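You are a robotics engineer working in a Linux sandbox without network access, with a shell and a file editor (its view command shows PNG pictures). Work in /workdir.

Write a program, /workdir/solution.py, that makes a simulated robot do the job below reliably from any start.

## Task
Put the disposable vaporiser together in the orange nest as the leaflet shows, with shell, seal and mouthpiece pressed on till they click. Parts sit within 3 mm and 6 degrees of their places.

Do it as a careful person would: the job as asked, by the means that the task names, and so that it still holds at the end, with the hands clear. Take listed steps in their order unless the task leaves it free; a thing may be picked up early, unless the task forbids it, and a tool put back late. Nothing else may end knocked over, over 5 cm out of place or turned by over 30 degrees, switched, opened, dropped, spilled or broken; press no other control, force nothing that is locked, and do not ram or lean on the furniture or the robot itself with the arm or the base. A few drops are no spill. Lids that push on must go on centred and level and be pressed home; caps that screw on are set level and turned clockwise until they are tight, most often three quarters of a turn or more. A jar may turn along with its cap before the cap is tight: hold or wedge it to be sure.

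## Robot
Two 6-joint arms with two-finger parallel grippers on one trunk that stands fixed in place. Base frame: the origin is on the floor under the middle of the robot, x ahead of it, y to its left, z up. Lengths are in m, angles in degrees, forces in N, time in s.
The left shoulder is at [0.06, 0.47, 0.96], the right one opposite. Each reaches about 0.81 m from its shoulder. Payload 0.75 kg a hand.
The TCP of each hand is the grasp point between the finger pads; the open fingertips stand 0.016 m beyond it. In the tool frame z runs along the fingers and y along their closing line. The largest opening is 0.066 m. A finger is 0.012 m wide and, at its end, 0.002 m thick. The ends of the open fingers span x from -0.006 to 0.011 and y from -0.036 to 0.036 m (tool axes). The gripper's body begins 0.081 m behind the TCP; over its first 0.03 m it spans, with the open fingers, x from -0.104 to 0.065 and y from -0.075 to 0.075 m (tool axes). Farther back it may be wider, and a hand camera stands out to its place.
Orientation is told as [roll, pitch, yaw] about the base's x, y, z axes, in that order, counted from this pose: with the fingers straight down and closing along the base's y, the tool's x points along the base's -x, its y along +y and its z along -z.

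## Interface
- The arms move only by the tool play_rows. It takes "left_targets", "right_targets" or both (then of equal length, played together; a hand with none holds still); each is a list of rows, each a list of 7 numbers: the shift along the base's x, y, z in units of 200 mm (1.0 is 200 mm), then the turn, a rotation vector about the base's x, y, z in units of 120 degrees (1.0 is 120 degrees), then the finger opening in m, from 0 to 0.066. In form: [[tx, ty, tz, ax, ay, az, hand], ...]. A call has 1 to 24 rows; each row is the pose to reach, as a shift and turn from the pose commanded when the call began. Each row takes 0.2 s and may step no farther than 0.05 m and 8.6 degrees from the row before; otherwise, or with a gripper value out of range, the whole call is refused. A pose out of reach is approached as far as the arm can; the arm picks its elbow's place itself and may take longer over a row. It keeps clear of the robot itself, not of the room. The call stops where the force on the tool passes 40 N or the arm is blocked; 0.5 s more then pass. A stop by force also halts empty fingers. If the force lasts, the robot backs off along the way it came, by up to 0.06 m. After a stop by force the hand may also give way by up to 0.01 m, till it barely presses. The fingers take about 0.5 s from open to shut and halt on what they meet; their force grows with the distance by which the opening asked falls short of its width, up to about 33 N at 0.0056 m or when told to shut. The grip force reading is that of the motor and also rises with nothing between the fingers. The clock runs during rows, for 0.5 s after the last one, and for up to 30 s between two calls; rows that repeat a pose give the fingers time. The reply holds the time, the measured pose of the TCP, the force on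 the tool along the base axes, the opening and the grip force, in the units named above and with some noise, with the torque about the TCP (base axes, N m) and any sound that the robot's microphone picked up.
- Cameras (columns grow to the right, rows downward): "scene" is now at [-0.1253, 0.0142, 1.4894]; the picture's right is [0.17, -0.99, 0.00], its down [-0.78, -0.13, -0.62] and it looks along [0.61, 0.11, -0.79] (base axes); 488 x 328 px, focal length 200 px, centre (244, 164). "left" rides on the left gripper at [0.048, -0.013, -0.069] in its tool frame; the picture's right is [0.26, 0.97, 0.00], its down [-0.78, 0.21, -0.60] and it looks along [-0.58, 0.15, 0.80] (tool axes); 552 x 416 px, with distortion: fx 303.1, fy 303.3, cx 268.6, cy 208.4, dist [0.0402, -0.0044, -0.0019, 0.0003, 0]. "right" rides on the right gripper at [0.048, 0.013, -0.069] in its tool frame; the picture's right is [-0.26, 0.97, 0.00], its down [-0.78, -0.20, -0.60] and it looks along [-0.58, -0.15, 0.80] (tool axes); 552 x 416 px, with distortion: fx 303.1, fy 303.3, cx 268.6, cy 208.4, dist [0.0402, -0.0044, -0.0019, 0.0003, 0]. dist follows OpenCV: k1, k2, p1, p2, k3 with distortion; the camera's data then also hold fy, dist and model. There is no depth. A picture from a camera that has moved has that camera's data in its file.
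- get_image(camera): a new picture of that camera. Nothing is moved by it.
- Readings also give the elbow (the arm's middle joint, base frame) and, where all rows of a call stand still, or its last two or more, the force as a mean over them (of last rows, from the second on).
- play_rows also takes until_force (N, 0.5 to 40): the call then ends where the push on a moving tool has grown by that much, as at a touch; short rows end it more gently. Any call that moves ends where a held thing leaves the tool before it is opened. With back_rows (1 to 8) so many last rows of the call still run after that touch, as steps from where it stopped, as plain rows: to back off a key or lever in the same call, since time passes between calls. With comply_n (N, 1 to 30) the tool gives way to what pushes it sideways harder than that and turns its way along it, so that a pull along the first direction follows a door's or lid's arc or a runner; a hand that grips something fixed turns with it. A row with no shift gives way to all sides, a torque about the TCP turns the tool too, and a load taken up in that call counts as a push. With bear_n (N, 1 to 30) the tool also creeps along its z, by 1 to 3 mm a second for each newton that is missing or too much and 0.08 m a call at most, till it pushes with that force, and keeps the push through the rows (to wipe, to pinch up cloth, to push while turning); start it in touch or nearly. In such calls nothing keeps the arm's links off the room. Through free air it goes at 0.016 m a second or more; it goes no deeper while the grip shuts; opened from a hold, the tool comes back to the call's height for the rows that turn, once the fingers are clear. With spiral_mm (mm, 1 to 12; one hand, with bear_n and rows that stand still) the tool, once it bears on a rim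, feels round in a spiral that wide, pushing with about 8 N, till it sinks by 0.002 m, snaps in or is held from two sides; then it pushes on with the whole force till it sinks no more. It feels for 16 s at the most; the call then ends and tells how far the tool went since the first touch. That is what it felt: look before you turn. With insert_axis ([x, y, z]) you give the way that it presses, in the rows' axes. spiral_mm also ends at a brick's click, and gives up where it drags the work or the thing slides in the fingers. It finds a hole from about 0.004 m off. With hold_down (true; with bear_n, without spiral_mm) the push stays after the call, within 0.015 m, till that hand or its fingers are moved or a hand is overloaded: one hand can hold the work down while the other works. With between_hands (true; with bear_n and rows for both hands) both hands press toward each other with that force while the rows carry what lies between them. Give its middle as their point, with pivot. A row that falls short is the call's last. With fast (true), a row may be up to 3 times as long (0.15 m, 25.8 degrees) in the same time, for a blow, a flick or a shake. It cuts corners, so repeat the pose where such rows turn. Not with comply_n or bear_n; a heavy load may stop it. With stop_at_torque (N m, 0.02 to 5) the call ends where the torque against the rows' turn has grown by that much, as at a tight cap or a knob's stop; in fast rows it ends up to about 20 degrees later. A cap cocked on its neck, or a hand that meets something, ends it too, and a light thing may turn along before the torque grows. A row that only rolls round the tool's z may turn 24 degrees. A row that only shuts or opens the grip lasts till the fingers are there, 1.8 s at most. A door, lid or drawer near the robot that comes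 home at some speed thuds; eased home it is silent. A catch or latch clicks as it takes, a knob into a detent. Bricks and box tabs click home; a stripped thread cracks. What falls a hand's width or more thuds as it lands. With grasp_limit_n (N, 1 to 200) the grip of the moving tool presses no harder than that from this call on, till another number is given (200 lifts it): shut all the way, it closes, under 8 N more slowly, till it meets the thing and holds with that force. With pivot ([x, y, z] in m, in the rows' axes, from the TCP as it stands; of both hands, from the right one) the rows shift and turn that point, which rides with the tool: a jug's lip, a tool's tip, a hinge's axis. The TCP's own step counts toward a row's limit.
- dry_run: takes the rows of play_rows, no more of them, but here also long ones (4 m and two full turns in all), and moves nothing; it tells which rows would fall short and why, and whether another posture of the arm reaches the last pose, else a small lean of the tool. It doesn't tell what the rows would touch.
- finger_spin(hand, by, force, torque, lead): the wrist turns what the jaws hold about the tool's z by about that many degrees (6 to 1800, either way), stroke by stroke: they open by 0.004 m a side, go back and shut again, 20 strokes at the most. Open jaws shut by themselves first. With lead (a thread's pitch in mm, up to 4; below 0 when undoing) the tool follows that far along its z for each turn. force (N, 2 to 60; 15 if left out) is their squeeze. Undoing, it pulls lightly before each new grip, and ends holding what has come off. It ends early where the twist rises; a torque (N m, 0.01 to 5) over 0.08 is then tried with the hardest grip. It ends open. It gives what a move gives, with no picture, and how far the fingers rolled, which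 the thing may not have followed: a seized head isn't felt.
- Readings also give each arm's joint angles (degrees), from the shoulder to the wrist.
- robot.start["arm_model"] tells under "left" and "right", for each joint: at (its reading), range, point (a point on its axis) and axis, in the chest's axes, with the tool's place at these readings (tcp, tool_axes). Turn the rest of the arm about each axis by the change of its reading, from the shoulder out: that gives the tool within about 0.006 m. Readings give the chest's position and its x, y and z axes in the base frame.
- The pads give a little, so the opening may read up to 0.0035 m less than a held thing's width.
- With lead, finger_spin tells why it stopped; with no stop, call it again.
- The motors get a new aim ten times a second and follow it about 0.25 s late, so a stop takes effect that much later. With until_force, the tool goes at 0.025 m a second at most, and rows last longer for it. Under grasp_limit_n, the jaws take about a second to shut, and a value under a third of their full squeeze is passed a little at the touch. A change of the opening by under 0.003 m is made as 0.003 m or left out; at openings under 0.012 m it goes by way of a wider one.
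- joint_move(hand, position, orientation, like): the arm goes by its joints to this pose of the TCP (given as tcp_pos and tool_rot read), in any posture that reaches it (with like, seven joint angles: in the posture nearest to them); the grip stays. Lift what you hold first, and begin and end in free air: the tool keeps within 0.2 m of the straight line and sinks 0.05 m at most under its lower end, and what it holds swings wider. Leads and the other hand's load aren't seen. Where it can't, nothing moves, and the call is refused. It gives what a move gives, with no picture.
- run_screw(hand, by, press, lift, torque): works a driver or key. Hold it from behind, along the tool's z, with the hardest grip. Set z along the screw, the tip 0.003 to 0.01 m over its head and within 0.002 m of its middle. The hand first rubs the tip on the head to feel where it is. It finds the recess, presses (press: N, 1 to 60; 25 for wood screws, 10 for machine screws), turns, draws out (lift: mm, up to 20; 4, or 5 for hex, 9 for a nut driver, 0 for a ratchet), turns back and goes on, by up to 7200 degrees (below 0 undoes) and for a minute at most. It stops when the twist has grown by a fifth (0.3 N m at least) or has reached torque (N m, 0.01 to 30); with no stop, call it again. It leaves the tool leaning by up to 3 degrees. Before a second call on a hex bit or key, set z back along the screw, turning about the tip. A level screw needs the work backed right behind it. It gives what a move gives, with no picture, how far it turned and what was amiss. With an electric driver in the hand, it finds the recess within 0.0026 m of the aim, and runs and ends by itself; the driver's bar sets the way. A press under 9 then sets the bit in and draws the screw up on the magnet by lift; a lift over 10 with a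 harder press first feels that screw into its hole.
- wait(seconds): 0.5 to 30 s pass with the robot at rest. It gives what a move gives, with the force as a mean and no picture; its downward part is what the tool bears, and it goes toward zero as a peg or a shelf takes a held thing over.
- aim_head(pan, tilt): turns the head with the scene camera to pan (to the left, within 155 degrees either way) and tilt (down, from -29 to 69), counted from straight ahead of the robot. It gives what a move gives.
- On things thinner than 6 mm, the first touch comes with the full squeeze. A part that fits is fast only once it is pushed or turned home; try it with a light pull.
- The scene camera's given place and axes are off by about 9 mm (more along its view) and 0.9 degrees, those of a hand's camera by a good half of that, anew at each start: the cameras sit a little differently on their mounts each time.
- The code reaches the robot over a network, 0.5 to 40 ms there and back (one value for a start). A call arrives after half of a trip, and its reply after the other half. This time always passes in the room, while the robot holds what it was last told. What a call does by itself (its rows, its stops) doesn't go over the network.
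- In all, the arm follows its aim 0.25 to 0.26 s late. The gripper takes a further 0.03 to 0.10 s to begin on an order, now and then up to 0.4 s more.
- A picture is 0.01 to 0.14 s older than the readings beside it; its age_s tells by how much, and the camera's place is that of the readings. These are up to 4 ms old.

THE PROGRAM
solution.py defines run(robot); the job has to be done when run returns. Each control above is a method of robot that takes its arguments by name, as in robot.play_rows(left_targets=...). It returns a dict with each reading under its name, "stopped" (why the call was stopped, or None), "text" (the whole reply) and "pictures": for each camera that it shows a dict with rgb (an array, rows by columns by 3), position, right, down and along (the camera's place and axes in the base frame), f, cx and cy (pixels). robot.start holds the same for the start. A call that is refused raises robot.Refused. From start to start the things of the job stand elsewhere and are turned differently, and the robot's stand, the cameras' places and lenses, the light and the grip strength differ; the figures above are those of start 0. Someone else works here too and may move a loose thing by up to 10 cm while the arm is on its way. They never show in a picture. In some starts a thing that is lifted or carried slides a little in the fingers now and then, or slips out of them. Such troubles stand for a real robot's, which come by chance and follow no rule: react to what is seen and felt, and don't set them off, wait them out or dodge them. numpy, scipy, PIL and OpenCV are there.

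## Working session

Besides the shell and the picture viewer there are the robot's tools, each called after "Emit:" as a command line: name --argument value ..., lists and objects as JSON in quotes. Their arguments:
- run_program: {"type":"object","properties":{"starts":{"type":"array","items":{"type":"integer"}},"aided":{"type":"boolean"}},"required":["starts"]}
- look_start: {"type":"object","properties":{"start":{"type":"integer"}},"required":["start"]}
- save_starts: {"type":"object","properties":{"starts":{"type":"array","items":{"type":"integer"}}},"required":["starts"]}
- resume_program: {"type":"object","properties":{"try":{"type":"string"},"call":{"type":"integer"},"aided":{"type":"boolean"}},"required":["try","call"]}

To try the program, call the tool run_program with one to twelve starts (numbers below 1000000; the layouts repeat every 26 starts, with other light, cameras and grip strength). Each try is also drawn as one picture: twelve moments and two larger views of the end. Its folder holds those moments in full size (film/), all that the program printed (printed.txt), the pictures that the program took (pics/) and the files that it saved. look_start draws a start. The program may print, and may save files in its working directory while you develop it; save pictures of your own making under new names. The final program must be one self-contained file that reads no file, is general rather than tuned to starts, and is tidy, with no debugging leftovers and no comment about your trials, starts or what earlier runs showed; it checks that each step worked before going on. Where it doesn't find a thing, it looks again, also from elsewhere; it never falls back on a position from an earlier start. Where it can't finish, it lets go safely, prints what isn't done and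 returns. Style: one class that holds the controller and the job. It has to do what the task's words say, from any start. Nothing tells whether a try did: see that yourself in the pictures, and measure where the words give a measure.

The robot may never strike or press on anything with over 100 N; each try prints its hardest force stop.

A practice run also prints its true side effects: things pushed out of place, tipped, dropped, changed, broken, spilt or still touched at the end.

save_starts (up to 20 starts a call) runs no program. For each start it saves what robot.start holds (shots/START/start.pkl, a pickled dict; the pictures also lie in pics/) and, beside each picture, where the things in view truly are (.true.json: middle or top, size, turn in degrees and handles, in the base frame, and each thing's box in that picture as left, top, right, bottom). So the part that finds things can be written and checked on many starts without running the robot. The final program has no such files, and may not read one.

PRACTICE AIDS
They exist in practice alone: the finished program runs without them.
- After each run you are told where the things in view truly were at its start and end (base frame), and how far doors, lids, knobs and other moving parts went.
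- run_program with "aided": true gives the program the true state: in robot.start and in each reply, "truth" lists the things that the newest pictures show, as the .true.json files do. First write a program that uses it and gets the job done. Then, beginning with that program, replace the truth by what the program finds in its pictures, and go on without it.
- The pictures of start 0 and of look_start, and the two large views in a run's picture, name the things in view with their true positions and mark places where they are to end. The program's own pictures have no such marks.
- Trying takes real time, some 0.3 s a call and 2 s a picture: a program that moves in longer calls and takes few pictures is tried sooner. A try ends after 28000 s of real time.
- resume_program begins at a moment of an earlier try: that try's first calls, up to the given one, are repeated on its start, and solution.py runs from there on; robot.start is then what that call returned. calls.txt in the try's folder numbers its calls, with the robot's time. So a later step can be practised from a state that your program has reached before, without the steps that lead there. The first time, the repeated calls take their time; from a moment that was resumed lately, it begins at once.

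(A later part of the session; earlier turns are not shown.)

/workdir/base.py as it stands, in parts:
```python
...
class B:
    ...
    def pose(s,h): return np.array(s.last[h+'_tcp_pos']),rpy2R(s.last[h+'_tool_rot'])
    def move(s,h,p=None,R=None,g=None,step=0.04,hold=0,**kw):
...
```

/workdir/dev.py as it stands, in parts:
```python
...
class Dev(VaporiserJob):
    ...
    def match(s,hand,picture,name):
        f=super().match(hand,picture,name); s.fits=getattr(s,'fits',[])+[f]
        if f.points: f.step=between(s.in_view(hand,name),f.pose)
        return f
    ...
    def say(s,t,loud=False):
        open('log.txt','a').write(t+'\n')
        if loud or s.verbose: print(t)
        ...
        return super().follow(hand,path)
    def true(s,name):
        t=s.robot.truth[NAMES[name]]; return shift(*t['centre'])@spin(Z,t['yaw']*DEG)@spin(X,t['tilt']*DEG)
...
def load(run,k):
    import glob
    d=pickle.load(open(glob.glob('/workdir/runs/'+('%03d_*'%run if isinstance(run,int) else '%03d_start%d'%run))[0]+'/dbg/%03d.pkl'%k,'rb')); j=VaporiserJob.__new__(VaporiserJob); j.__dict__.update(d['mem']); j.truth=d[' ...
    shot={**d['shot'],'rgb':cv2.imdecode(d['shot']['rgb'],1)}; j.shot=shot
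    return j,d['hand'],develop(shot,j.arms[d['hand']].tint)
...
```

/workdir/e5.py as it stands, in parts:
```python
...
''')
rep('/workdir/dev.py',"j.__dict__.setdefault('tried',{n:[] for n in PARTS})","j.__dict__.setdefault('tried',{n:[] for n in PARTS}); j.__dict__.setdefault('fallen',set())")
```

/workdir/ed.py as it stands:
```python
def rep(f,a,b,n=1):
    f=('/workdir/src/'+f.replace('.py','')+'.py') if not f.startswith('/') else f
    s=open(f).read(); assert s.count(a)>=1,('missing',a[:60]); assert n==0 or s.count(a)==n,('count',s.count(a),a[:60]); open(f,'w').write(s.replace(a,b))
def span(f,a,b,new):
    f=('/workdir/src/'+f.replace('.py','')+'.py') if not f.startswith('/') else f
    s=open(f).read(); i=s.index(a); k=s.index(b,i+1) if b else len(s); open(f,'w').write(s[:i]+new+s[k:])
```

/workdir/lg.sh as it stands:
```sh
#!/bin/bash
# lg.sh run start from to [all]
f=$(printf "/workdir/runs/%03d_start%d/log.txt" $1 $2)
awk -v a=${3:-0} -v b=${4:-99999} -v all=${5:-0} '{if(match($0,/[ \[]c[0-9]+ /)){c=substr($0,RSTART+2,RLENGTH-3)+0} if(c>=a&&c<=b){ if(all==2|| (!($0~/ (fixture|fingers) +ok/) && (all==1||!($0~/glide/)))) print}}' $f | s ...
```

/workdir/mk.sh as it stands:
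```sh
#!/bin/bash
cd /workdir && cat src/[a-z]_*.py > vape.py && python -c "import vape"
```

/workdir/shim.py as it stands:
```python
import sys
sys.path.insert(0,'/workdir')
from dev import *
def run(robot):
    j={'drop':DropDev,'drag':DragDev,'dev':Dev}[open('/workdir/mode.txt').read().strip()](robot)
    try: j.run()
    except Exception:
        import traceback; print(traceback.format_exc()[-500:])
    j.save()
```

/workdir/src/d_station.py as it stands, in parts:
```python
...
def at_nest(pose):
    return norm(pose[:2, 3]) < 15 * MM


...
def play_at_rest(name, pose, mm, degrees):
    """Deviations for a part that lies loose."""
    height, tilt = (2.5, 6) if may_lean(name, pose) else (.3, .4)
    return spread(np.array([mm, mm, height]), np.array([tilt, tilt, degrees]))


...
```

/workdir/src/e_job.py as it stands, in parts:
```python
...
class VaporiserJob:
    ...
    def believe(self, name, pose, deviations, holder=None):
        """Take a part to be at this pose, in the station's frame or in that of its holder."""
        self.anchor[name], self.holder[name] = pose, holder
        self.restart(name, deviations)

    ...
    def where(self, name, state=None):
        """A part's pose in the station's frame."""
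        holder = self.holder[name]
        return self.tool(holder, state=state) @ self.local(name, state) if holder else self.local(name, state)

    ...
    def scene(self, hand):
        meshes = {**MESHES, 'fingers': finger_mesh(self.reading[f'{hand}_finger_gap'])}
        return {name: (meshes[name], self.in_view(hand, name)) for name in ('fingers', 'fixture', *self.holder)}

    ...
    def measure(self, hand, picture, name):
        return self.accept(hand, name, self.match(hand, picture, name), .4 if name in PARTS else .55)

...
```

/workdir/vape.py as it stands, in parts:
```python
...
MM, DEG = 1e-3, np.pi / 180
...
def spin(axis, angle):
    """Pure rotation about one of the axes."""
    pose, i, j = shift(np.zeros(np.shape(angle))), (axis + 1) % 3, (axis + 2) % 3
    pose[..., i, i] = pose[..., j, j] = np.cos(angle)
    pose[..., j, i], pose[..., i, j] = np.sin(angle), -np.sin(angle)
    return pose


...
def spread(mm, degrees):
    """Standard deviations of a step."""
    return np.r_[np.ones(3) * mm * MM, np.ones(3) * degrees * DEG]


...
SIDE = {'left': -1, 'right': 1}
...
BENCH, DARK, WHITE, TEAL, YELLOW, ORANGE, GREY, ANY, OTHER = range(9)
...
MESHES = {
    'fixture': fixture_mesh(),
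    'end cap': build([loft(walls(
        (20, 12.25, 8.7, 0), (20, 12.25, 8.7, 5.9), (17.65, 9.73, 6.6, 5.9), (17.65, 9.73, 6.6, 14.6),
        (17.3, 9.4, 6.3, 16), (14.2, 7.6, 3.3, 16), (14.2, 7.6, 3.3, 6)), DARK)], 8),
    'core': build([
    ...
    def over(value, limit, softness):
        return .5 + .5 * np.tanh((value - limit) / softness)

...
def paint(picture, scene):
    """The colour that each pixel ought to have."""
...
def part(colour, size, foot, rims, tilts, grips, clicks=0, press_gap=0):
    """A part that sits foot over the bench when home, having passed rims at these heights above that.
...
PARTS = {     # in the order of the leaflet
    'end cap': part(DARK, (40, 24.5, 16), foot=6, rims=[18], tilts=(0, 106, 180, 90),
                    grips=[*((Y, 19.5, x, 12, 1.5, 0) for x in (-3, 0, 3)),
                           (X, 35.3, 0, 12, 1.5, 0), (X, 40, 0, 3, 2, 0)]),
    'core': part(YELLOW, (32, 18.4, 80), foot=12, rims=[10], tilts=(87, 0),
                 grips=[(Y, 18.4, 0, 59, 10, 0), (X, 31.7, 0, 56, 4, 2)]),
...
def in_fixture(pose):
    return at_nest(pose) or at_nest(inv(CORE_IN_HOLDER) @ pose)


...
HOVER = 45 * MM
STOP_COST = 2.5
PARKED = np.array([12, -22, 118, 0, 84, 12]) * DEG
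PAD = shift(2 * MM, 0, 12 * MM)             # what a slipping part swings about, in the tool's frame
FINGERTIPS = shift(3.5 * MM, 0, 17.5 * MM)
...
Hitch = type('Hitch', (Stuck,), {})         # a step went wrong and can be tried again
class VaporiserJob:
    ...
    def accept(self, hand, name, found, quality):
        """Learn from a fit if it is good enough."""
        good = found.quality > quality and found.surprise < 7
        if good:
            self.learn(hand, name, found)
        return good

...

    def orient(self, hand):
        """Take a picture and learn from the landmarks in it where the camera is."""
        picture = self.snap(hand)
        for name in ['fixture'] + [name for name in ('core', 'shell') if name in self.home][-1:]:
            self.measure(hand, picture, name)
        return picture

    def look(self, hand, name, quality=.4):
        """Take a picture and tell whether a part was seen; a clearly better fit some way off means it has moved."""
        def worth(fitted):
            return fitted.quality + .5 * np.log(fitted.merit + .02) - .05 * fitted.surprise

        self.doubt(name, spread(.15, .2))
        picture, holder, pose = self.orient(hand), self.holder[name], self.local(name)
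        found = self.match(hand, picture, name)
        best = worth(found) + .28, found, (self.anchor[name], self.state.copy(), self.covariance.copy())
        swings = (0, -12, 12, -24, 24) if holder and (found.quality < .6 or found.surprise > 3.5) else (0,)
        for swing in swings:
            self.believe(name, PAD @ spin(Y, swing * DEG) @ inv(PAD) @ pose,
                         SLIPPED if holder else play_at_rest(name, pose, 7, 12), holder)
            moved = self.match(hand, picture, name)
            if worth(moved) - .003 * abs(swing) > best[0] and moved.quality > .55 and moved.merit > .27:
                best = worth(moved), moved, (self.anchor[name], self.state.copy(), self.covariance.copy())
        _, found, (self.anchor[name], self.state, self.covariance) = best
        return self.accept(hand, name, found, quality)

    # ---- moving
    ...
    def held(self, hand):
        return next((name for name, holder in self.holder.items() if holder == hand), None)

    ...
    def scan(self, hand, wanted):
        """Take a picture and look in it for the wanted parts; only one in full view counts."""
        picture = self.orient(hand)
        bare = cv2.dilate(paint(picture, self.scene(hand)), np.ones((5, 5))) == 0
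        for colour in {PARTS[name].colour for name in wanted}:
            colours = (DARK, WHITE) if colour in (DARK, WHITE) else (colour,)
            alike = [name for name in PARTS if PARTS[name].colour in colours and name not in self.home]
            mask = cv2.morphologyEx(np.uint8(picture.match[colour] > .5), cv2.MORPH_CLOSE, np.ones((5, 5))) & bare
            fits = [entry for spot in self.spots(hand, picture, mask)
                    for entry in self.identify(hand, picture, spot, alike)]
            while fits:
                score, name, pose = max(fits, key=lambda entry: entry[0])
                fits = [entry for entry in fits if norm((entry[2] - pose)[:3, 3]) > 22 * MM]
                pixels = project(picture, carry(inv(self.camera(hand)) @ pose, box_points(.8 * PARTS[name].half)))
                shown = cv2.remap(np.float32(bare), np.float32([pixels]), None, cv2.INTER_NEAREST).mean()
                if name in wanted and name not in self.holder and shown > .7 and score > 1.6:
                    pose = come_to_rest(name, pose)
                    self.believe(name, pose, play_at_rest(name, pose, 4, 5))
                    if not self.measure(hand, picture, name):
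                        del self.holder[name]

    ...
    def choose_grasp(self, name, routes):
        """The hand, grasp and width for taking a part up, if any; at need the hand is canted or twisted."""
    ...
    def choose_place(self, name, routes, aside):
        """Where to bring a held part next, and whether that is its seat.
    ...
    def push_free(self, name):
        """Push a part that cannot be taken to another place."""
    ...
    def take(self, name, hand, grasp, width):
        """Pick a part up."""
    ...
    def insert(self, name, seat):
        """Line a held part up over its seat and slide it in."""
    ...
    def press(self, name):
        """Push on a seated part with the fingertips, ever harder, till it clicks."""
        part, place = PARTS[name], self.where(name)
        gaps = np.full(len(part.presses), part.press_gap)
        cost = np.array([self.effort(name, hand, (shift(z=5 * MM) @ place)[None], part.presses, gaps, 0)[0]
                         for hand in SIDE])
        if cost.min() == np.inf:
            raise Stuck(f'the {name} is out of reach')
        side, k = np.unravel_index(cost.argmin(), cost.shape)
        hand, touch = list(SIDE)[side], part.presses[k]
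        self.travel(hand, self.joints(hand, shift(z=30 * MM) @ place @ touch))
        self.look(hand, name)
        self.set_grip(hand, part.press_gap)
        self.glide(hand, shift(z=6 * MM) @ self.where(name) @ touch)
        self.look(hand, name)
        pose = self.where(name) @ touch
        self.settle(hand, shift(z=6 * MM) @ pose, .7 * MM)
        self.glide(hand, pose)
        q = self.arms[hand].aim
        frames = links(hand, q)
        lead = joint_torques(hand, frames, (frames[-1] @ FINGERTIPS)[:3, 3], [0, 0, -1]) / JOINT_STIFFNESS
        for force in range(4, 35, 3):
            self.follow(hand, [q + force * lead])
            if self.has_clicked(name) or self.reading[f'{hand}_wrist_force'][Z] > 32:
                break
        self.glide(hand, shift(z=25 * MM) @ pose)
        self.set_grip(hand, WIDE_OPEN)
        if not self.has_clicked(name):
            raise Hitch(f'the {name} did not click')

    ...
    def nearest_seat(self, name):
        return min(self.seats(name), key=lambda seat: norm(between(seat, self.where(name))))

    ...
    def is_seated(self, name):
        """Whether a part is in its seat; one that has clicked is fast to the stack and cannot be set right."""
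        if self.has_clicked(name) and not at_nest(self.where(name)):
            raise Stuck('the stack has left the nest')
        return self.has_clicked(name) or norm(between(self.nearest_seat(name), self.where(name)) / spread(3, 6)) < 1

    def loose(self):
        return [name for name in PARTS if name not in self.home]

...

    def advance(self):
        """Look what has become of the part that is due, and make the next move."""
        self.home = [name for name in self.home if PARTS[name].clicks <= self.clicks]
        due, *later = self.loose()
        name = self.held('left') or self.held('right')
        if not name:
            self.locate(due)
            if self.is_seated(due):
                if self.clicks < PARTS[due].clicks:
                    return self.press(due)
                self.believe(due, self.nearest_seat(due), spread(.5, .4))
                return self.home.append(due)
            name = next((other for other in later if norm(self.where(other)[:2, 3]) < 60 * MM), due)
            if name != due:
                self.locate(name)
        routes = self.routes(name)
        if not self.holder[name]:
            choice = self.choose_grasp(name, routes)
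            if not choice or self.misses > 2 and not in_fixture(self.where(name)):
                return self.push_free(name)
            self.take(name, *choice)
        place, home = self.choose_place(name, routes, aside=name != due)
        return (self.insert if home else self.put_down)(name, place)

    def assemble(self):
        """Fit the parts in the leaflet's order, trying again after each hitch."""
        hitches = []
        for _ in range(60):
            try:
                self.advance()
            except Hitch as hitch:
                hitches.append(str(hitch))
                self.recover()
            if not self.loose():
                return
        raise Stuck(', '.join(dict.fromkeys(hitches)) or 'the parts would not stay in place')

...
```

```bash
cd /workdir; awk 'NR>=225 && NR<=330 {printf "%s:%s%s ", $1,$2,($4=="play_rows"?"":"="substr($4,1,5))}' runs/032_start52003/calls.txt; echo; ls runs/032_start52003/pics | wc -l; ls runs/032_start52003/pics | sed -n '100,130p' | tr '\n' ' '; cp shim.py solution.py; cat mode.txt
```

```text
225:508.7 226:509.9 227:511.0 228:512.2 229:513.3 230:514.5 231:515.6 232:517.0 233:518.9 234:519.7=joint 235:525.2 236:527.4 237:528.7 238:528.7=get_i 239:534.7 240:537.1 241:537.1=get_i 242:539.1 243:540.8 244:540.9=get_i 245:542.7 246:544.1 247:545.5 248:546.8 249:548.2 250:549.5 251:550.9 252:552.1 253:553.3 254:554.5 255:555.6 256:556.8 257:557.9 258:559.1 259:562.2 260:563.6 261:569.1 262:570.4 263:570.5=get_i 264:576.5 265:579.2 266:579.2=get_i 267:581.4 268:583.7 269:583.8=get_i 270:586.0 271:587.3 272:588.7 273:590.0 274:591.2 275:592.3 276:593.5 277:594.6 278:595.8 279:597.0 280:598.1 281:599.3 282:602.6 283:604.0 284:609.7 285:611.0 286:611.1=get_i 287:617.2 288:619.9 289:620.0=get_i 290:622.0 291:624.0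 292:624.0=get_i 293:625.9 294:627.3 295:628.6 296:630.0 297:631.4 298:632.7 299:634.1 300:635.2 301:636.4 302:637.5 303:638.7 304:639.9 305:641.0 306:642.2 307:645.5 308:646.9 309:652.3 310:653.9 311:653.9=get_i 312:659.9 313:662.6 314:662.7=get_i 315:664.6 316:666.4 317:666.4=get_i 318:668.4 319:669.8 320:671.1 321:672.3 322:673.5 323:674.6 324:675.8 325:676.9 326:678.1 327:679.2 328:680.4 329:683.8 330:685.1 
442
1131_left.png 1134_left.json 1134_left.png 1137_left.json 1137_left.png 113_left.json 113_left.png 1153_left.json 1153_left.png 1156_left.json 1156_left.png 1159_left.json 1159_left.png 115_left.json 115_left.png 1178_left.json 1178_left.png 1181_left.json 1181_left.png 1184_left.json 1184_left.png 1203_left.json 1203_left.png 1206_left.json 1206_left.png 1209_left.json 1209_left.png 1230_left.json 1230_left.png 1233_left.json 1233_left.png dev
```

Emit:
run_program --starts '[52003]' --aided true

```text
start 52003: the program ran to its end; ended at 812 s after 393 calls; force stops 0; side effects: none; picture: runs/033_start52003/film.png
truly, at the start (base frame, m): end cap middle [0.299, 0.034, 0.768], turned 73.0 degrees; filled core middle [0.42, 0.21, 0.806], turned -90.0 degrees; teal shell middle [0.439, -0.101, 0.772], turned 48.0 degrees; top seal middle [0.324, 0.141, 0.771], turned -108.0 degrees; mouthpiece middle [0.346, -0.131, 0.771], turned -15.0 degrees; belt stop key middle [0.54, -0.085, 0.825], slid to -0.0 (shut 0.0, open 0.005); counter zero key middle [0.54, -0.148, 0.825], slid to -0.0 (shut 0.0, open 0.005); belt start key middle [0.54, -0.022, 0.825], slid to -0.0 (shut 0.0, open 0.005); emergency stop middle [0.533, -0.225, 0.843], slid to -0.0 (shut 0.0, open 0.009); reject bin middle [0.61, 0.15, 0.802], turned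 -90.0 degrees; belt speed dial middle [0.648, -0.098, 0.825], turned to 70.0 degrees (shut 0.0, open 140.0); main switch of the belt middle [0.648, -0.022, 0.825], turned to 90.0 degrees (shut 0.0, open 90.0); bench lamp switch middle [0.648, -0.174, 0.825], turned to 90.0 degrees (shut 0.0, open 90.0); top right parts cabinet drawer middle [0.725, 0.324, 0.929], slid to 0.0 (shut 0.0, open 0.125); call lamp switch middle [0.648, -0.25, 0.825], turned to 0.0 degrees (shut 0.0, open 90.0); test key middle [0.519, -0.397, 0.81], slid to -0.0 (shut 0.0, open 0.005)
truly, at the end (base frame, m): end cap middle [0.43, 0.08, 0.774], turned 89.0 degrees; teal shell middle [0.43, 0.08, 0.811], turned 89.0 degrees; mouthpiece middle [0.43, 0.08, 0.868], turned 90.0 degrees; test key middle [0.519, -0.397, 0.81], slid to -0.0 (shut 0.0, open 0.005); tester power switch middle [0.573, -0.397, 0.81], turned to 90.0 degrees (shut 0.0, open 90.0); emergency stop middle [0.533, -0.225, 0.843], slid to -0.0 (shut 0.0, open 0.009); top third parts cabinet drawer middle [0.725, 0.421, 0.929], slid to 0.0 (shut 0.0, open 0.125); call lamp switch middle [0.648, -0.25, 0.825], turned to 0.0 degrees (shut 0.0, open 90.0); top second parts cabinet drawer middle [0.725, 0.518, 0.929], slid to 0.0 (shut 0.0, open 0.125)
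truly, parts that move: belt stop key slides from 0 (shut) to 5 (open) mm: -0 at the start, -0 to -0 on the way, -0 at the end; counter zero key slides from 0 (shut) to 5 (open) mm: -0 at the start, -0 to -0 on the way, -0 at the end; belt start key slides from 0 (shut) to 5 (open) mm: -0 at the start, -0 to -0 on the way, -0 at the end; emergency stop slides from 0 (shut) to 9 (open) mm: -0 at the start, -0 to -0 on the way, -0 at the end; belt speed dial turns from 0 (shut) to 140 (open) degrees: 70 at the start, 70 to 70 on the way, 70 at the end; main switch of the belt turns from 0 (shut) to 90 (open) degrees: 90 at the start, 90 to 90 on the way, 90 at the end; bench lamp switch turns from 0 (shut) to 90 (open) degrees: 90 at the start, 90 to 90 on the way, 90 at the end; top right parts cabinet drawer slides from 0 (shut) to 125 (open) mm: 0 at the start, 0 to 0 on the way, 0 at the end
The vaporiser is put together.
```

```bash
cd /workdir; awk 'NR>=178 && NR<=236 {printf "%s:%s%s ", $1,$2,($4=="play_rows"?"":"="substr($4,1,5))}' runs/032_start52003/calls.txt; echo; ls runs/032_start52003/pics/*.png | sed 's/.*\///' | sort -n | awk -F_ '$1>170 && $1<270' | tr '\n' ' '; echo; ./lg.sh 33 52003 195 250 1 | grep -v "fixture" | cut -c1-130 | tail -45
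```

```text
178:405.9 179:407.0 180:408.2 181:409.4 182:410.5 183:411.9 184:413.1 185:414.2 186:415.4 187:416.8 188:416.8=get_i 189:419.7 190:421.1 191:422.4 192:423.6 193:429.0 194:432.5 195:433.9 196:439.3 197:442.8 198:448.2 199:451.8 200:453.1 201:454.5 202:455.9 203:457.6 204:463.2 205:468.5 206:471.7 207:473.0 208:473.1=get_i 209:478.9 210:479.7 211:479.7=get_i 212:485.8 213:488.3 214:488.4=get_i 215:494.2 216:497.6 217:497.6=get_i 218:499.6 219:501.7 220:501.8=get_i 221:503.9 222:505.3 223:506.4 224:507.6 225:508.7 226:509.9 227:511.0 228:512.2 229:513.3 230:514.5 231:515.6 232:517.0 233:518.9 234:519.7=joint 235:525.2 236:527.4 
174_right.png 176_right.png 183_left.png 185_left.png 187_left.png 191_left.png 195_left.png 197_left.png 224_left.png 247_left.png 250_left.png 253_left.png 257_left.png 260_left.png 
 glide c201 miss[-0.9 1.6 -1.4 0.6 0.4 0.2] F[-1 2 1.]
 glide c202 miss[0.4 -1 1.5 -0.2 -0.1 -0.2] F[0 -1 3.]
 glide c203 miss[0 -0.7 0.8 -0.2 -0.1 -0.2] F[0 -1 3.]
 glide c204 miss[0.1 0 -0.7 0.1 0 -0.1] F[0 2 2.]
 glide c205 miss[0.2 0.1 -0.1 0.2 -0.1 0.1] F[0 -1 2.]
 glide c206 miss[0.2 0.3 0.5 0.2 -0.1 0.] F[0 0 2.]
 glide c207 miss[0.5 -0.4 1.3 0.1 -0.2 -0.] F[0 -1 1.]
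 glide c208 miss[0.6 -0.6 1.7 0.1 -0.2 -0.1] F[0 -2 2.]
 glide c209 miss[0.1 -0.7 1.3 0.1 0.1 -0.1] F[1 -1 2.]
 glide c210 miss[-0.1 -0.7 0.3 -0.3 0.1 -0.] F[0 -1 2.]
 glide c211 miss[-0.1 -0.2 1.4 -0.3 0 0.1] F[1 -1 2.]
 glide c212 miss[0 -0.1 1.1 -0.2 0 0.] F[0 -2 2.]
 glide c213 miss[0.2 0.9 1.1 0 -0.1 -0.1] F[0 0 2.]
 glide c214 miss[-0.3 1.7 -0.6 0.4 0.1 0.] F[-2 2 2.]
 glide c215 miss[-0.7 1.1 -1 0.3 0.1 0.] F[-1 1 1.]
PASS_RIM shell c215 t473 pic55 left at [-0.7 1.1 65.5] tilt0
 glide c216 miss[0 -1.1 -0.6 -0.1 0 -0.1] F[-1 1 1.]
 pic56 c217 l core BAD n111 q0.36 m0.28 s1.3 [-0.1 -0.2 0.4 -0.1 -0.3 0.1] ERR [0.3 -0.3 -0.] y-1 t0
 pic56 c217 l shell ok n273 q0.84 m0.55 s0.8 [-0.1 -0.1 0 0.1 -0.1 -0.] || n343 q0.85 m0.56 s0.3 [0.1 -0.7 0.1 1.1 0.1 0.3] ERR [-
 glide c218 miss[-0.6 -0.7 -1.4 -0.1 0 -0.] F[-2 3 -0.]
 glide c219 miss[-0.1 -0.4 1.7 -0.1 0.2 0.1] F[1 -1 -3.]
 glide c220 miss[0.3 -0.3 0.6 -0.1 -0.1 0.2] F[-1 0 2.]
 glide c221 miss[0.3 -0.7 1 -0.2 -0.1 0.1] F[0 0 1.]
 glide c222 miss[0.7 -0.4 1.7 0 -0.2 -0.3] F[-1 0 3.]
 glide c223 miss[0.8 -0.4 4.5 0 -0.3 -0.3] F[-3 1 6.]
 glide CIRCLE2 c225 miss[1.6 -0.2 4.7 -0.2 -0.2 0.1] F[2 -3 -1.]
 glide c226 miss[1.6 -0.5 7.6 -0.3 -0.6 -0.1] F[-3 2 11.]
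 glide CIRCLE2 c228 miss[1 0.8 1 0 0.1 0.1] F[4 -6 -3.]
 glide c229 miss[0.1 0.6 1.5 -0.2 -0.1 0.] F[1 -1 2.]
 glide c230 miss[0.7 0.2 4.1 0.3 -0.1 -0.3] F[-4 9 7.]
LET_GO shell c230 t505 pic56 left at [0.7 0.2 52.6] tilt0
 glide c232 miss[-0.6 -1 1.7 0 -0.3 0.1] F[3 -6 -4.]
LOCATE shell c232 t508 pic56 None at [0 0 51.5] tilt0
 pic57 c237 l shell ok n206 q0.89 m0.56 s1.6 [-0.4 0.8 -0.2 -0.3 0.2 0.2] || n141 q0.86 m0.58 s0.4 [-0.4 0.8 0 -0.4 3.1 0.1] ERR [
PRESS shell c237 t523 pic57 None at [-0.1 -0.2 52.4] tilt0
 pic58 c240 l core ok n85 q0.84 m0.67 s2.5 [-0.1 -0.8 1.1 0.3 -0.1 -0.3] ERR [0.3 -0.4 -0.9] y1 t0
 pic58 c240 l shell ok n282 q0.81 m0.58 s1.7 [0.1 0.2 -0.6 0 -0.2 -0.] || n297 q0.76 m0.57 s0.7 [0.8 -0.4 -2.1 1.8 1.3 0.3] ERR [-
 glide c242 miss[0.5 -1.3 -0.4 -0.2 -0.1 -0.3] F[2 -1 3.]
 pic59 c243 l core ok n87 q0.87 m0.65 s2.2 [0 -0.1 0.8 0.3 -0.1 -0.3] ERR [0.4 -0.6 -1.6] y1 t1
 pic59 c243 l shell ok n250 q0.84 m0.62 s1.3 [0 0 -0.4 0 0 -0.] || n252 q0.81 m0.61 s0.3 [0.1 -0.1 -0.8 0.3 0.1 -0.] ERR [-0.3 0 0
 glide c244 miss[-0.3 -0.7 -1.4 0 0 -0.3] F[-4 3 -0.]
 glide c245 miss[0.1 0.7 -0.5 0.2 0.2 -0.1] F[1 0 -3.]
 glide c246 miss[0.4 -0.2 1.6 -0.3 -0.1 0.2] F[8 -9 0.]
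 glide c247 miss[-0.1 0.1 -1.4 0.2 0.1 0.] F[-7 8 -1.]
 glide c248 miss[0.4 -0.5 0.4 -0.1 -0.3 -0.] F[4 -2 8.]
```

```bash
cd /workdir; export OMP_NUM_THREADS=1; python - <<'EOF'
import glob,cv2,numpy as np,os
d='runs/032_start52003/'
calls=[int(l.split()[0]) for l in open(d+'calls.txt') if 'get_image' in l]
P=sorted(glob.glob(d+'pics/*.png'),key=lambda f:int(os.path.basename(f).split('_')[0]))
print(len(calls),len(P),[os.path.basename(p) for p in P[:5]])
P=P[len(P)-len(calls):]
sel=[(c,p) for c,p in zip(calls,P) if 150<c<222][-6:]
print([(c,os.path.basename(p)) for c,p in sel])
ims=[]
for c,p in sel:
    im=cv2.resize(cv2.imread(p),None,fx=.72,fy=.72,interpolation=cv2.INTER_AREA); cv2.putText(im,str(c),(4,16),0,.6,(0,255,255),2); ims.append(im)
cv2.imwrite('v/a.png',np.vstack([np.hstack(ims[:3]),np.hstack(ims[3:])]))
EOF
```

```text
218 221 ['000_scene.png', '000_left.png', '000_right.png', '008_left.png', '009_right.png']
[(188, '224_left.png'), (208, '247_left.png'), (211, '250_left.png'), (214, '253_left.png'), (217, '257_left.png'), (220, '260_left.png')]
```

View /workdir/v/a.png

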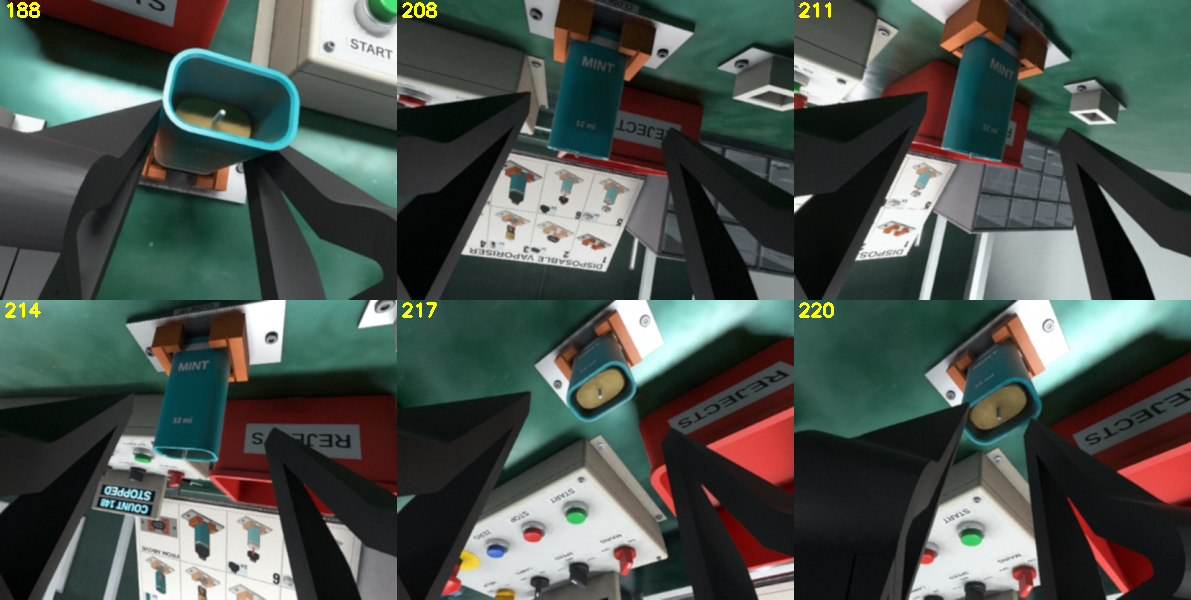

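```bash
cd /workdir; cat > up.py <<'EOF'
# up.py run start from to : pictures of an unaided try by call number
import glob,cv2,numpy as np,os,sys
d='runs/%03d_start%d/'%(int(sys.argv[1]),int(sys.argv[2])); a,b=int(sys.argv[3]),int(sys.argv[4])
calls=[int(l.split()[0]) for l in open(d+'calls.txt') if 'get_image' in l]
P=sorted(glob.glob(d+'pics/*.png'),key=lambda f:int(os.path.basename(f).split('_')[0])); P=P[len(P)-len(calls):]
sel=[(c,p) for c,p in zip(calls,P) if a<=c<=b]; cols=3 if len(sel)<=9 else 4; s=1200/cols/552
print([(c,os.path.basename(p)) for c,p in sel]); ims=[]
for c,p in sel:
    im=cv2.resize(cv2.imread(p),None,fx=s,fy=s,interpolation=cv2.INTER_AREA); cv2.putText(im,str(c),(4,16),0,.6,(0,255,255),2); ims.append(im)
while len(ims)%cols: ims.append(ims[0]*0)
cv2.imwrite('v/a.png',np.vstack([np.hstack(ims[i:i+cols]) for i in range(0,len(ims),cols)]))
EOF
python up.py 32 52003 128 180
```

```text
[(136, '168_left.png'), (141, '174_right.png'), (143, '176_right.png'), (149, '183_left.png'), (151, '185_left.png'), (153, '187_left.png'), (157, '191_left.png'), (160, '195_left.png'), (162, '197_left.png')]
```

View /workdir/v/a.png

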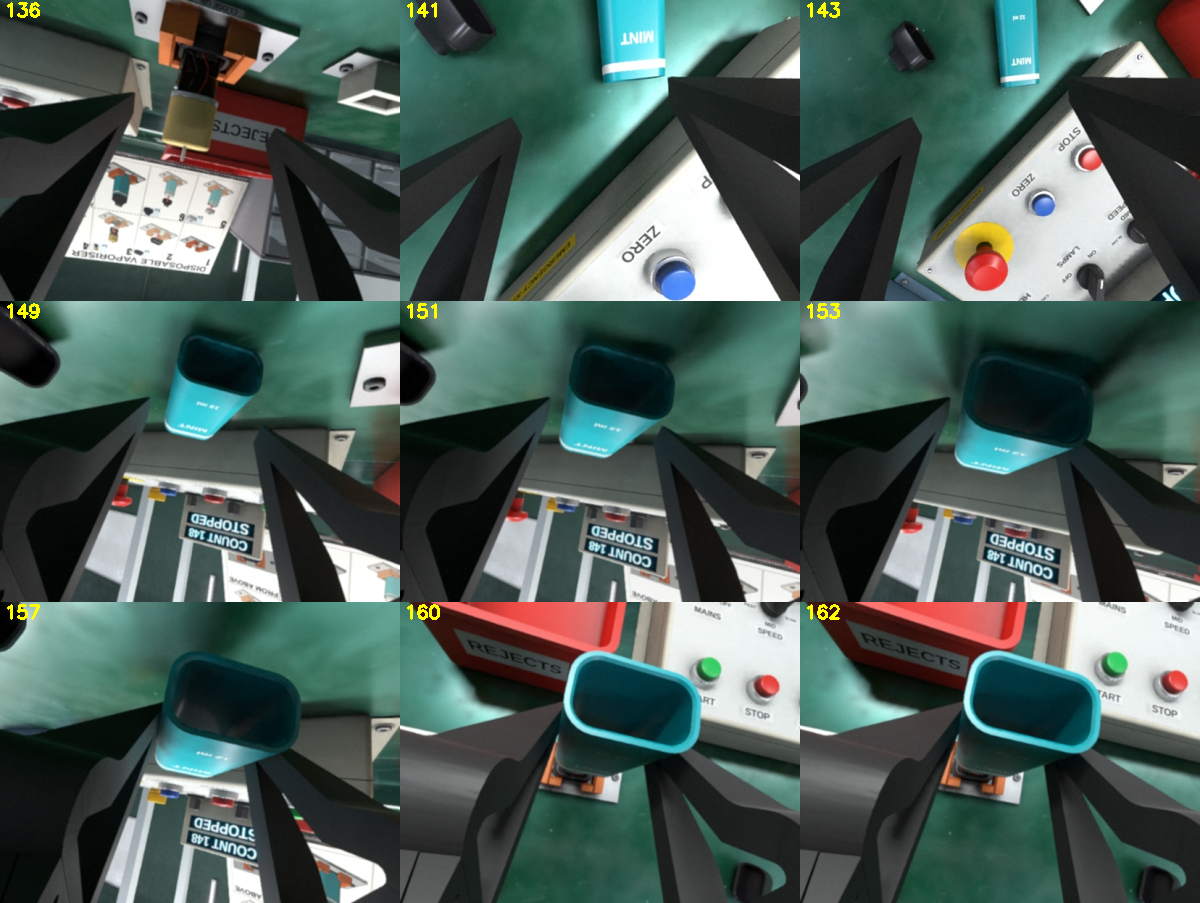

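```bash
cd /workdir
grep -n "shell" runs/033_start52003/log.txt | head -8 | cut -c1-170; python sm.py 33; cat > band.py <<'EOF'
from dev import *
import glob
from multiprocessing import Pool
def ev(j,h,p):
    S=j.scene(h); mesh,pose=S['shell']; out=[]
    for turn in (0,np.pi):
        sh={'shell':(mesh,pose@spin(Y,turn))}
        band=(paint(p,sh)==WHITE)&(paint(p,{**S,**sh})==WHITE)
        band=cv2.erode(np.uint8(band),np.ones((3,3)))>0
        out+=[band.sum(),p.match[TEAL][band].mean() if band.any() else np.nan,p.match[GREY][band].mean() if band.any() else np.nan]
    return out
def one(d):
    r,s=int(d.split('/')[-1][:3]),int(d.split('start')[1]); R=[]; ctx=''
    for l in open(d+'/log.txt'):
        if l[:1].isupper(): ctx=l.split()[0]
        m=re.match(r'  pic(\d+) c\d+ . shell +ok',l)
        if not m: continue
        k=int(m[1])
        try: j,h,p=load((r,s),k); n,_,_=load((r,s),k+1)
        except Exception: continue
        if 'shell' in j.home: continue
        if 'shell' not in j.holder:
            if 'shell' not in n.holder or n.holder['shell']: continue
            j.believe('shell',n.where('shell'),play_at_rest('shell',n.where('shell'),4,5))
        j.measure(h,p,'fixture')
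        if not j.measure(h,p,'shell'): continue
        kind='held' if j.holder['shell'] else 'nest' if at_nest(j.where('shell')) else 'bench'
        R.append((r,s,k,ctx+'-'+kind,*ev(j,h,p)))
    return R
if __name__=='__main__':
    D=[d for r in(22,23,24,26,27,28,29,33) for d in glob.glob('/workdir/runs/%03d_*'%r)]
    R=sum(Pool(2).map(one,D,1),[]); pickle.dump(R,open('v/band.pkl','wb')); print(len(D),len(R))
EOF
export OMP_NUM_THREADS=1 OPENBLAS_NUM_THREADS=1; time python band.py; python - <<'EOF'
import pickle,numpy as np
np.set_printoptions(precision=2,suppress=True,linewidth=200)
R=pickle.load(open('/workdir/v/band.pkl','rb'))
for c in sorted({r[3] for r in R}):
    A=np.array([r[4:] for r in R if r[3]==c],float); a=A[A[:,0]>60]; b=A[A[:,3]>60]
    q=lambda v:np.percentile(v,[0,2,50,98,100]) if len(v) else ''
    print(c,len(A),'| true n',len(a),'teal',q(a[:,1]),'| other n',len(b),'teal',q(b[:,4]))
EOF
```

```text
43:  pic23 c64 l shell      ok  n167 q0.86 m0.73 s1.1 [-0.1 -0.1  0.2  0.   0.5  0. ] ERR [0.8 0.1 0.4] y0 t0
126:CK shell call 140 clock 341
127:LOCATE shell c140 t341 pic41 None at [   9.7 -180.9   12.4] tilt90
129:  pic43 c147 r shell      ok  n230 q0.91 m0.80 s1.4 [ 0.2  0.2 -1.2 -0.1 -0.  -0. ] ERR [-0.7 -1.5 -0.5] y0 t-0
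131:TAKE shell c147 t360 pic43 None at [ -23.7 -132.5   12.5] tilt90
132:  pic44 c150 r shell      ok  n222 q0.99 m0.83 s0.6 [ 0.1 -0.5 -0.2 -0.   0.   0. ] || n222 q0.99 m0.83 s0.2 [ 0.1 -0.5 -0.2 -0.1  0.   0. ] ERR [-0.9 -1.2 -0.5] y0 t
134:  pic45 c152 r shell      ok  n232 q1.00 m0.83 s1.0 [-0.1  0.1  0.1 -0.3  0.1 -0. ] || n232 q1.00 m0.83 s0.6 [-0.1  0.1  0.2 -0.3  0.2 -0. ] ERR [-1.  -1.3 -0.5] y0 t
136:  pic46 c154 r shell      ok  n226 q0.99 m0.84 s1.6 [-0.3 -0.1 -0.4  0.1 -0.1 -0.1] || n226 q0.99 m0.84 s0.7 [-0.3 -0.1 -0.4  0.2 -0.1 -0.1] ERR [-1.2 -1.2 -0.4] y0 t
52003 s |endc:s.T....I.(.L. |core:.T....I.(.L. |shel:s.T....d.Ls.T....I.(.(.ooL.P..<snap>. |seal:s.T....I.(.L.P..<snap>. |mout:s.T....d.Ls.T....I*(.L.P..<snap>. maxF14
45 940
INSERT-held 132 | true n 32 teal [0.   0.   0.01 0.08 0.12] | other n 6 teal [0.68 0.69 0.86 0.98 0.99]
LOCATE-nest 82 | true n 82 teal [0.   0.   0.01 0.04 0.04] | other n 44 teal [0.81 0.82 0.92 0.97 0.98]
PASS_RIM-held 152 | true n 81 teal [0.   0.   0.   0.02 0.02] | other n 10 teal [0.24 0.3  0.92 0.98 0.98]
PRESS-nest 76 | true n 56 teal [0.01 0.01 0.02 0.03 0.03] | other n 0 teal 
PUT_DOWN-held 25 | true n 25 teal [0.   0.   0.01 0.02 0.02] | other n 17 teal [0.92 0.93 0.98 1.   1.  ]
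SEARCH-bench 176 | true n 173 teal [0.   0.01 0.01 0.05 0.1 ] | other n 172 teal [0.74 0.77 0.98 1.   1.  ]
TAKE-bench 225 | true n 188 teal [0.   0.   0.01 0.02 0.04] | other n 102 teal [0.9  0.92 0.99 1.   1.  ]
TAKE-held 72 | true n 53 teal [0.   0.   0.01 0.02 0.02] | other n 31 teal [0.95 0.96 0.99 1.   1.  ]
real	3m35.431s
user	6m46.688s
sys	0m6.903s
```

```bash
cd /workdir; rm -rf src_032; cp -r src src_032; cat > /tmp/e6.py <<'EOF'
import sys; sys.path.insert(0,'/workdir')
from ed import *
rep('e_job',"    def orient(self, hand):",'''    def tell_ends(self, hand, picture, name):
        """Tell a part's ends apart, if the picture allows; the shell's differ only by the white band near its top."""
        if name != 'shell':
            return True
        scene, teal = self.scene(hand), []
        for pose in scene[name][1] @ spin(Y, np.array([0, np.pi])):
            alone = {name: (MESHES[name], pose)}
            band = (paint(picture, alone) == WHITE) & (paint(picture, {**scene, **alone}) == WHITE)
            band = cv2.erode(np.uint8(band), np.ones((3, 3))) > 0
            teal.append(picture.match[TEAL][band].mean() if band.sum() > 60 else .45)
        if teal[0] - teal[1] > .3:
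            self.anchor[name] = self.anchor[name] @ spin(Y, np.pi)
        return min(teal) < .15 and max(teal) > .4

    def orient(self, hand):''')
rep('e_job',"""        return self.accept(hand, name, found, quality)
""","""        seen = self.accept(hand, name, found, quality)
        if seen:
            self.tell_ends(hand, picture, name)
        return seen
""")
rep('f_find',"""                if name in wanted and name not in self.holder and shown > .7 and score > 1.6:
""","""                framed = (pixels > 0).all() and (pixels < picture.size).all()
                if name in wanted and name not in self.holder and framed and shown > .7 and score > 1.6:
""")
rep('f_find',"if not self.measure(hand, picture, name):\n                        del","if not (self.measure(hand, picture, name) and self.tell_ends(hand, picture, name)):\n                        del")
rep('h_work',"""        hand, touch = list(SIDE)[side], part.presses[k]
""","""        hand, touch = list(SIDE)[side], part.presses[k]
        self.misses += 1
""")
span('h_work',"    def advance(","    def assemble(",'''    def advance(self):
        """Look what has become of the part that is due, and make the next move.

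        A part that sits wrongly in the nest, or will not click, is taken out and laid aside to be looked at anew.
        """
        self.home = [name for name in self.home if PARTS[name].clicks <= self.clicks]
        due, *later = self.loose()
        name = self.held('left') or self.held('right')
        if not name:
            self.locate(due)
            if self.is_seated(due):
                if self.clicks >= PARTS[due].clicks:
                    self.believe(due, self.nearest_seat(due), spread(.5, .4))
                    self.misses = 0
                    return self.home.append(due)
                if self.misses < PATIENCE:
                    return self.press(due)
                self.fallen.add(due)
            name = next((other for other in later if norm(self.where(other)[:2, 3]) < 60 * MM), due)
            if name != due:
                self.locate(name)
        routes, aside = self.routes(name), name != due
        if not self.holder[name]:
            choice = self.choose_grasp(name, routes)
            if not choice or self.misses >= PATIENCE and not in_fixture(self.where(name)):
                return self.push_free(name)
            aside |= at_nest(self.where(name))
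            self.take(name, *choice)
        place, home = self.choose_place(name, routes, aside)
        return (self.insert if home else self.put_down)(name, place)

''')
rep('e_job',"STOP_COST = 2.5\n","STOP_COST = 2.5\nPATIENCE = 3                                # misses in a row before another way is sought\n")
D='/workdir/dev.py'
rep(D,"    def true(s,name):","""    def tell_ends(s,hand,picture,name):
        a=s.anchor[name]; r=super().tell_ends(hand,picture,name)
        if s.anchor[name] is not a: s.say('FLIPPED c%d pic%d'%(s.robot.n,s.k),True)
        return r
    def true(s,name):""")
open(D,'a').write('''
class FlipDev(Dev):
    """practice only: puts the shell in upside down once, and is deaf to the seal's first presses"""
    def tell_ends(s,hand,picture,name):
        if name=='shell' and not getattr(s,'wrong',0):
            if not s.holder[name] and at_nest(s.where(name)): s.wrong=1
            else: return True
        return super().tell_ends(hand,picture,name)
    def locate(s,name):
        super().locate(name)
        if name=='shell' and not getattr(s,'wrong',0): s.anchor[name]=s.anchor[name]@spin(Y,np.pi)
    def press(s,name):
        s.pr=getattr(s,'pr',[]); s.pr.append(name)
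        if name!='shell' and s.pr.count(name)==1: s.misses=3; raise Hitch('test: no click of '+name)
        super().press(name)
''')
rep('/workdir/shim.py',"'dev':Dev","'dev':Dev,'flip':FlipDev")
EOF
python /tmp/e6.py; ./mk.sh; awk 'length>120' vape.py; cp shim.py solution.py; echo flip > mode.txt; python -c "import dev"
```

```text
(no output)
```

Emit:
run_program --starts '[52003,12]' --aided true

```text
start 52003: the program ran to its end; ended at 1075 s after 572 calls; force stops 0; side effects: none; picture: runs/034_start52003/film.png
truly, at the start (base frame, m): end cap middle [0.299, 0.034, 0.768], turned 73.0 degrees; filled core middle [0.42, 0.21, 0.806], turned -90.0 degrees; teal shell middle [0.439, -0.101, 0.772], turned 48.0 degrees; top seal middle [0.324, 0.141, 0.771], turned -108.0 degrees; mouthpiece middle [0.346, -0.131, 0.771], turned -15.0 degrees; belt stop key middle [0.54, -0.085, 0.825], slid to -0.0 (shut 0.0, open 0.005); counter zero key middle [0.54, -0.148, 0.825], slid to -0.0 (shut 0.0, open 0.005); belt start key middle [0.54, -0.022, 0.825], slid to -0.0 (shut 0.0, open 0.005); emergency stop middle [0.533, -0.225, 0.843], slid to -0.0 (shut 0.0, open 0.009); reject bin middle [0.61, 0.15, 0.802], turned -90.0 degrees; belt speed dial middle [0.648, -0.098, 0.825], turned to 70.0 degrees (shut 0.0, open 140.0); main switch of the belt middle [0.648, -0.022, 0.825], turned to 90.0 degrees (shut 0.0, open 90.0); bench lamp switch middle [0.648, -0.174, 0.825], turned to 90.0 degrees (shut 0.0, open 90.0); top right parts cabinet drawer middle [0.725, 0.324, 0.929], slid to 0.0 (shut 0.0, open 0.125); call lamp switch middle [0.648, -0.25, 0.825], turned to 0.0 degrees (shut 0.0, open 90.0); test key middle [0.519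, -0.397, 0.81], slid to -0.0 (shut 0.0, open 0.005)
truly, at the end (base frame, m): end cap middle [0.43, 0.08, 0.774], turned 90.0 degrees; teal shell middle [0.43, 0.08, 0.811], turned 90.0 degrees; mouthpiece middle [0.43, 0.08, 0.868], turned 89.0 degrees; test key middle [0.519, -0.397, 0.81], slid to -0.0 (shut 0.0, open 0.005); tester power switch middle [0.573, -0.397, 0.81], turned to 90.0 degrees (shut 0.0, open 90.0); emergency stop middle [0.533, -0.225, 0.843], slid to -0.0 (shut 0.0, open 0.009); top third parts cabinet drawer middle [0.725, 0.421, 0.929], slid to 0.0 (shut 0.0, open 0.125); call lamp switch middle [0.648, -0.25, 0.825], turned to 0.0 degrees (shut 0.0, open 90.0); top second parts cabinet drawer middle [0.725, 0.518, 0.929], slid to 0.0 (shut 0.0, open 0.125); top right parts cabinet drawer middle [0.725, 0.324, 0.929], slid to 0.0 (shut 0.0, open 0.125)
truly, parts that move: belt stop key slides from 0 (shut) to 5 (open) mm: -0 at the start, -0 to -0 on the way, -0 at the end; counter zero key slides from 0 (shut) to 5 (open) mm: -0 at the start, -0 to -0 on the way, -0 at the end; belt start key slides from 0 (shut) to 5 (open) mm: -0 at the start, -0 to -0 on the way, -0 at the end; emergency stop slides from 0 (shut) to 9 (open) mm: -0 at the start, -0 to -0 on the way, -0 at the end; belt speed dial turns from 0 (shut) to 140 (open) degrees: 70 at the start, 70 to 70 on the way, 70 at the end; main switch of the belt turns from 0 (shut) to 90 (open) degrees: 90 at the start, 90 to 90 on the way, 90 at the end; bench lamp switch turns from 0 (shut) to 90 (open) degrees: 90 at the start, 90 to 90 on the way, 90 at the end; top right parts cabinet drawer slides from 0 (shut) to 125 (open) mm: 0 at the start, 0 to 0 on the way, 0 at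 the end
FLIPPED c208 pic50
HITCH c343 pic75 test: no click of seal
HITCH c482 pic106 test: no click of mouthpiece
HITCH c520 pic116 the mouthpiece was missed
The vaporiser is put together.

start 12: the program ran to its end; ended at 1210 s after 635 calls; force stops 0; side effects: none; picture: runs/034_start12/film.png
truly, at the start (base frame, m): end cap middle [0.303, -0.005, 0.768], turned -36.0 degrees; filled core middle [0.42, 0.21, 0.806], turned -90.0 degrees; teal shell middle [0.322, -0.154, 0.772], turned 127.0 degrees; top seal middle [0.3, 0.154, 0.771], turned 53.0 degrees; mouthpiece middle [0.418, -0.036, 0.771], turned 123.0 degrees; emergency stop middle [0.533, -0.225, 0.843], slid to -0.0 (shut 0.0, open 0.009); counter zero key middle [0.54, -0.148, 0.825], slid to -0.0 (shut 0.0, open 0.005); belt stop key middle [0.54, -0.085, 0.825], slid to -0.0 (shut 0.0, open 0.005); belt speed dial middle [0.648, -0.098, 0.825], turned to 70.0 degrees (shut 0.0, open 140.0); bench lamp switch middle [0.648, -0.174, 0.825], turned to 90.0 degrees (shut 0.0, open 90.0); main switch of the belt middle [0.648, -0.022, 0.825], turned to 90.0 degrees (shut 0.0, open 90.0); call lamp switch middle [0.648, -0.25, 0.825], turned to 0.0 degrees (shut 0.0, open 90.0); reject bin middle [0.61, 0.15, 0.802], turned -90.0 degrees; top right parts cabinet drawer middle [0.725, 0.324, 0.929], slid to 0.0 (shut 0.0, open 0.125); tester power switch middle [0.573, -0.397, 0.81], turned to 90.0 degrees (shut 0.0, open 90.0); middle right parts cabinet drawer middle [0.725, 0.324, 0.858], slid to 0.0 (shut 0.0, open 0.125)
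truly, at the end (base frame, m): end cap middle [0.43, 0.08, 0.774], turned -90.0 degrees; teal shell middle [0.43, 0.08, 0.811], turned 90.0 degrees; mouthpiece middle [0.43, 0.08, 0.868], turned -89.0 degrees; test key middle [0.519, -0.397, 0.81], slid to -0.0 (shut 0.0, open 0.005); tester power switch middle [0.573, -0.397, 0.81], turned to 90.0 degrees (shut 0.0, open 90.0); emergency stop middle [0.533, -0.225, 0.843], slid to -0.0 (shut 0.0, open 0.009); counter zero key middle [0.54, -0.148, 0.825], slid to -0.0 (shut 0.0, open 0.005); top third parts cabinet drawer middle [0.725, 0.421, 0.929], slid to 0.0 (shut 0.0, open 0.125); call lamp switch middle [0.648, -0.25, 0.825], turned to 0.0 degrees (shut 0.0, open 90.0)
truly, parts that move: emergency stop slides from 0 (shut) to 9 (open) mm: -0 at the start, -0 to -0 on the way, -0 at the end; counter zero key slides from 0 (shut) to 5 (open) mm: -0 at the start, -0 to -0 on the way, -0 at the end; belt stop key slides from 0 (shut) to 5 (open) mm: -0 at the start, -0 to -0 on the way, -0 at the end; belt speed dial turns from 0 (shut) to 140 (open) degrees: 70 at the start, 70 to 70 on the way, 70 at the end; bench lamp switch turns from 0 (shut) to 90 (open) degrees: 90 at the start, 90 to 90 on the way, 90 at the end; main switch of the belt turns from 0 (shut) to 90 (open) degrees: 90 at the start, 90 to 90 on the way, 90 at the end; call lamp switch turns from 0 (shut) to 90 (open) degrees: 0 at the start, 0 to 0 on the way, 0 at the end; top right parts cabinet drawer slides from 0 (shut) to 125 (open) mm: 0 at the start, 0 to 0 on the way, 0 at the end
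FLIPPED c228 pic56
HITCH c270 pic67 the shell has slid in the fingers
HITCH c368 pic82 test: no click of seal
HITCH c488 pic110 the mouthpiece has slid in the fingers
HITCH c504 pic113 the mouthpiece has slid in the fingers
HITCH c522 pic116 test: no click of mouthpiece
  [c563 play_rows] stopped in row 8 (left hand): the held thing left the tool; the commanded pose is now the measured one
HITCH c563 pic127 the left arm was stopped
HITCH c595 pic139 the mouthpiece has slid in the fingers
HITCH c598 pic140 the mouthpiece has slid in the fingers
The vaporiser is put together.
```

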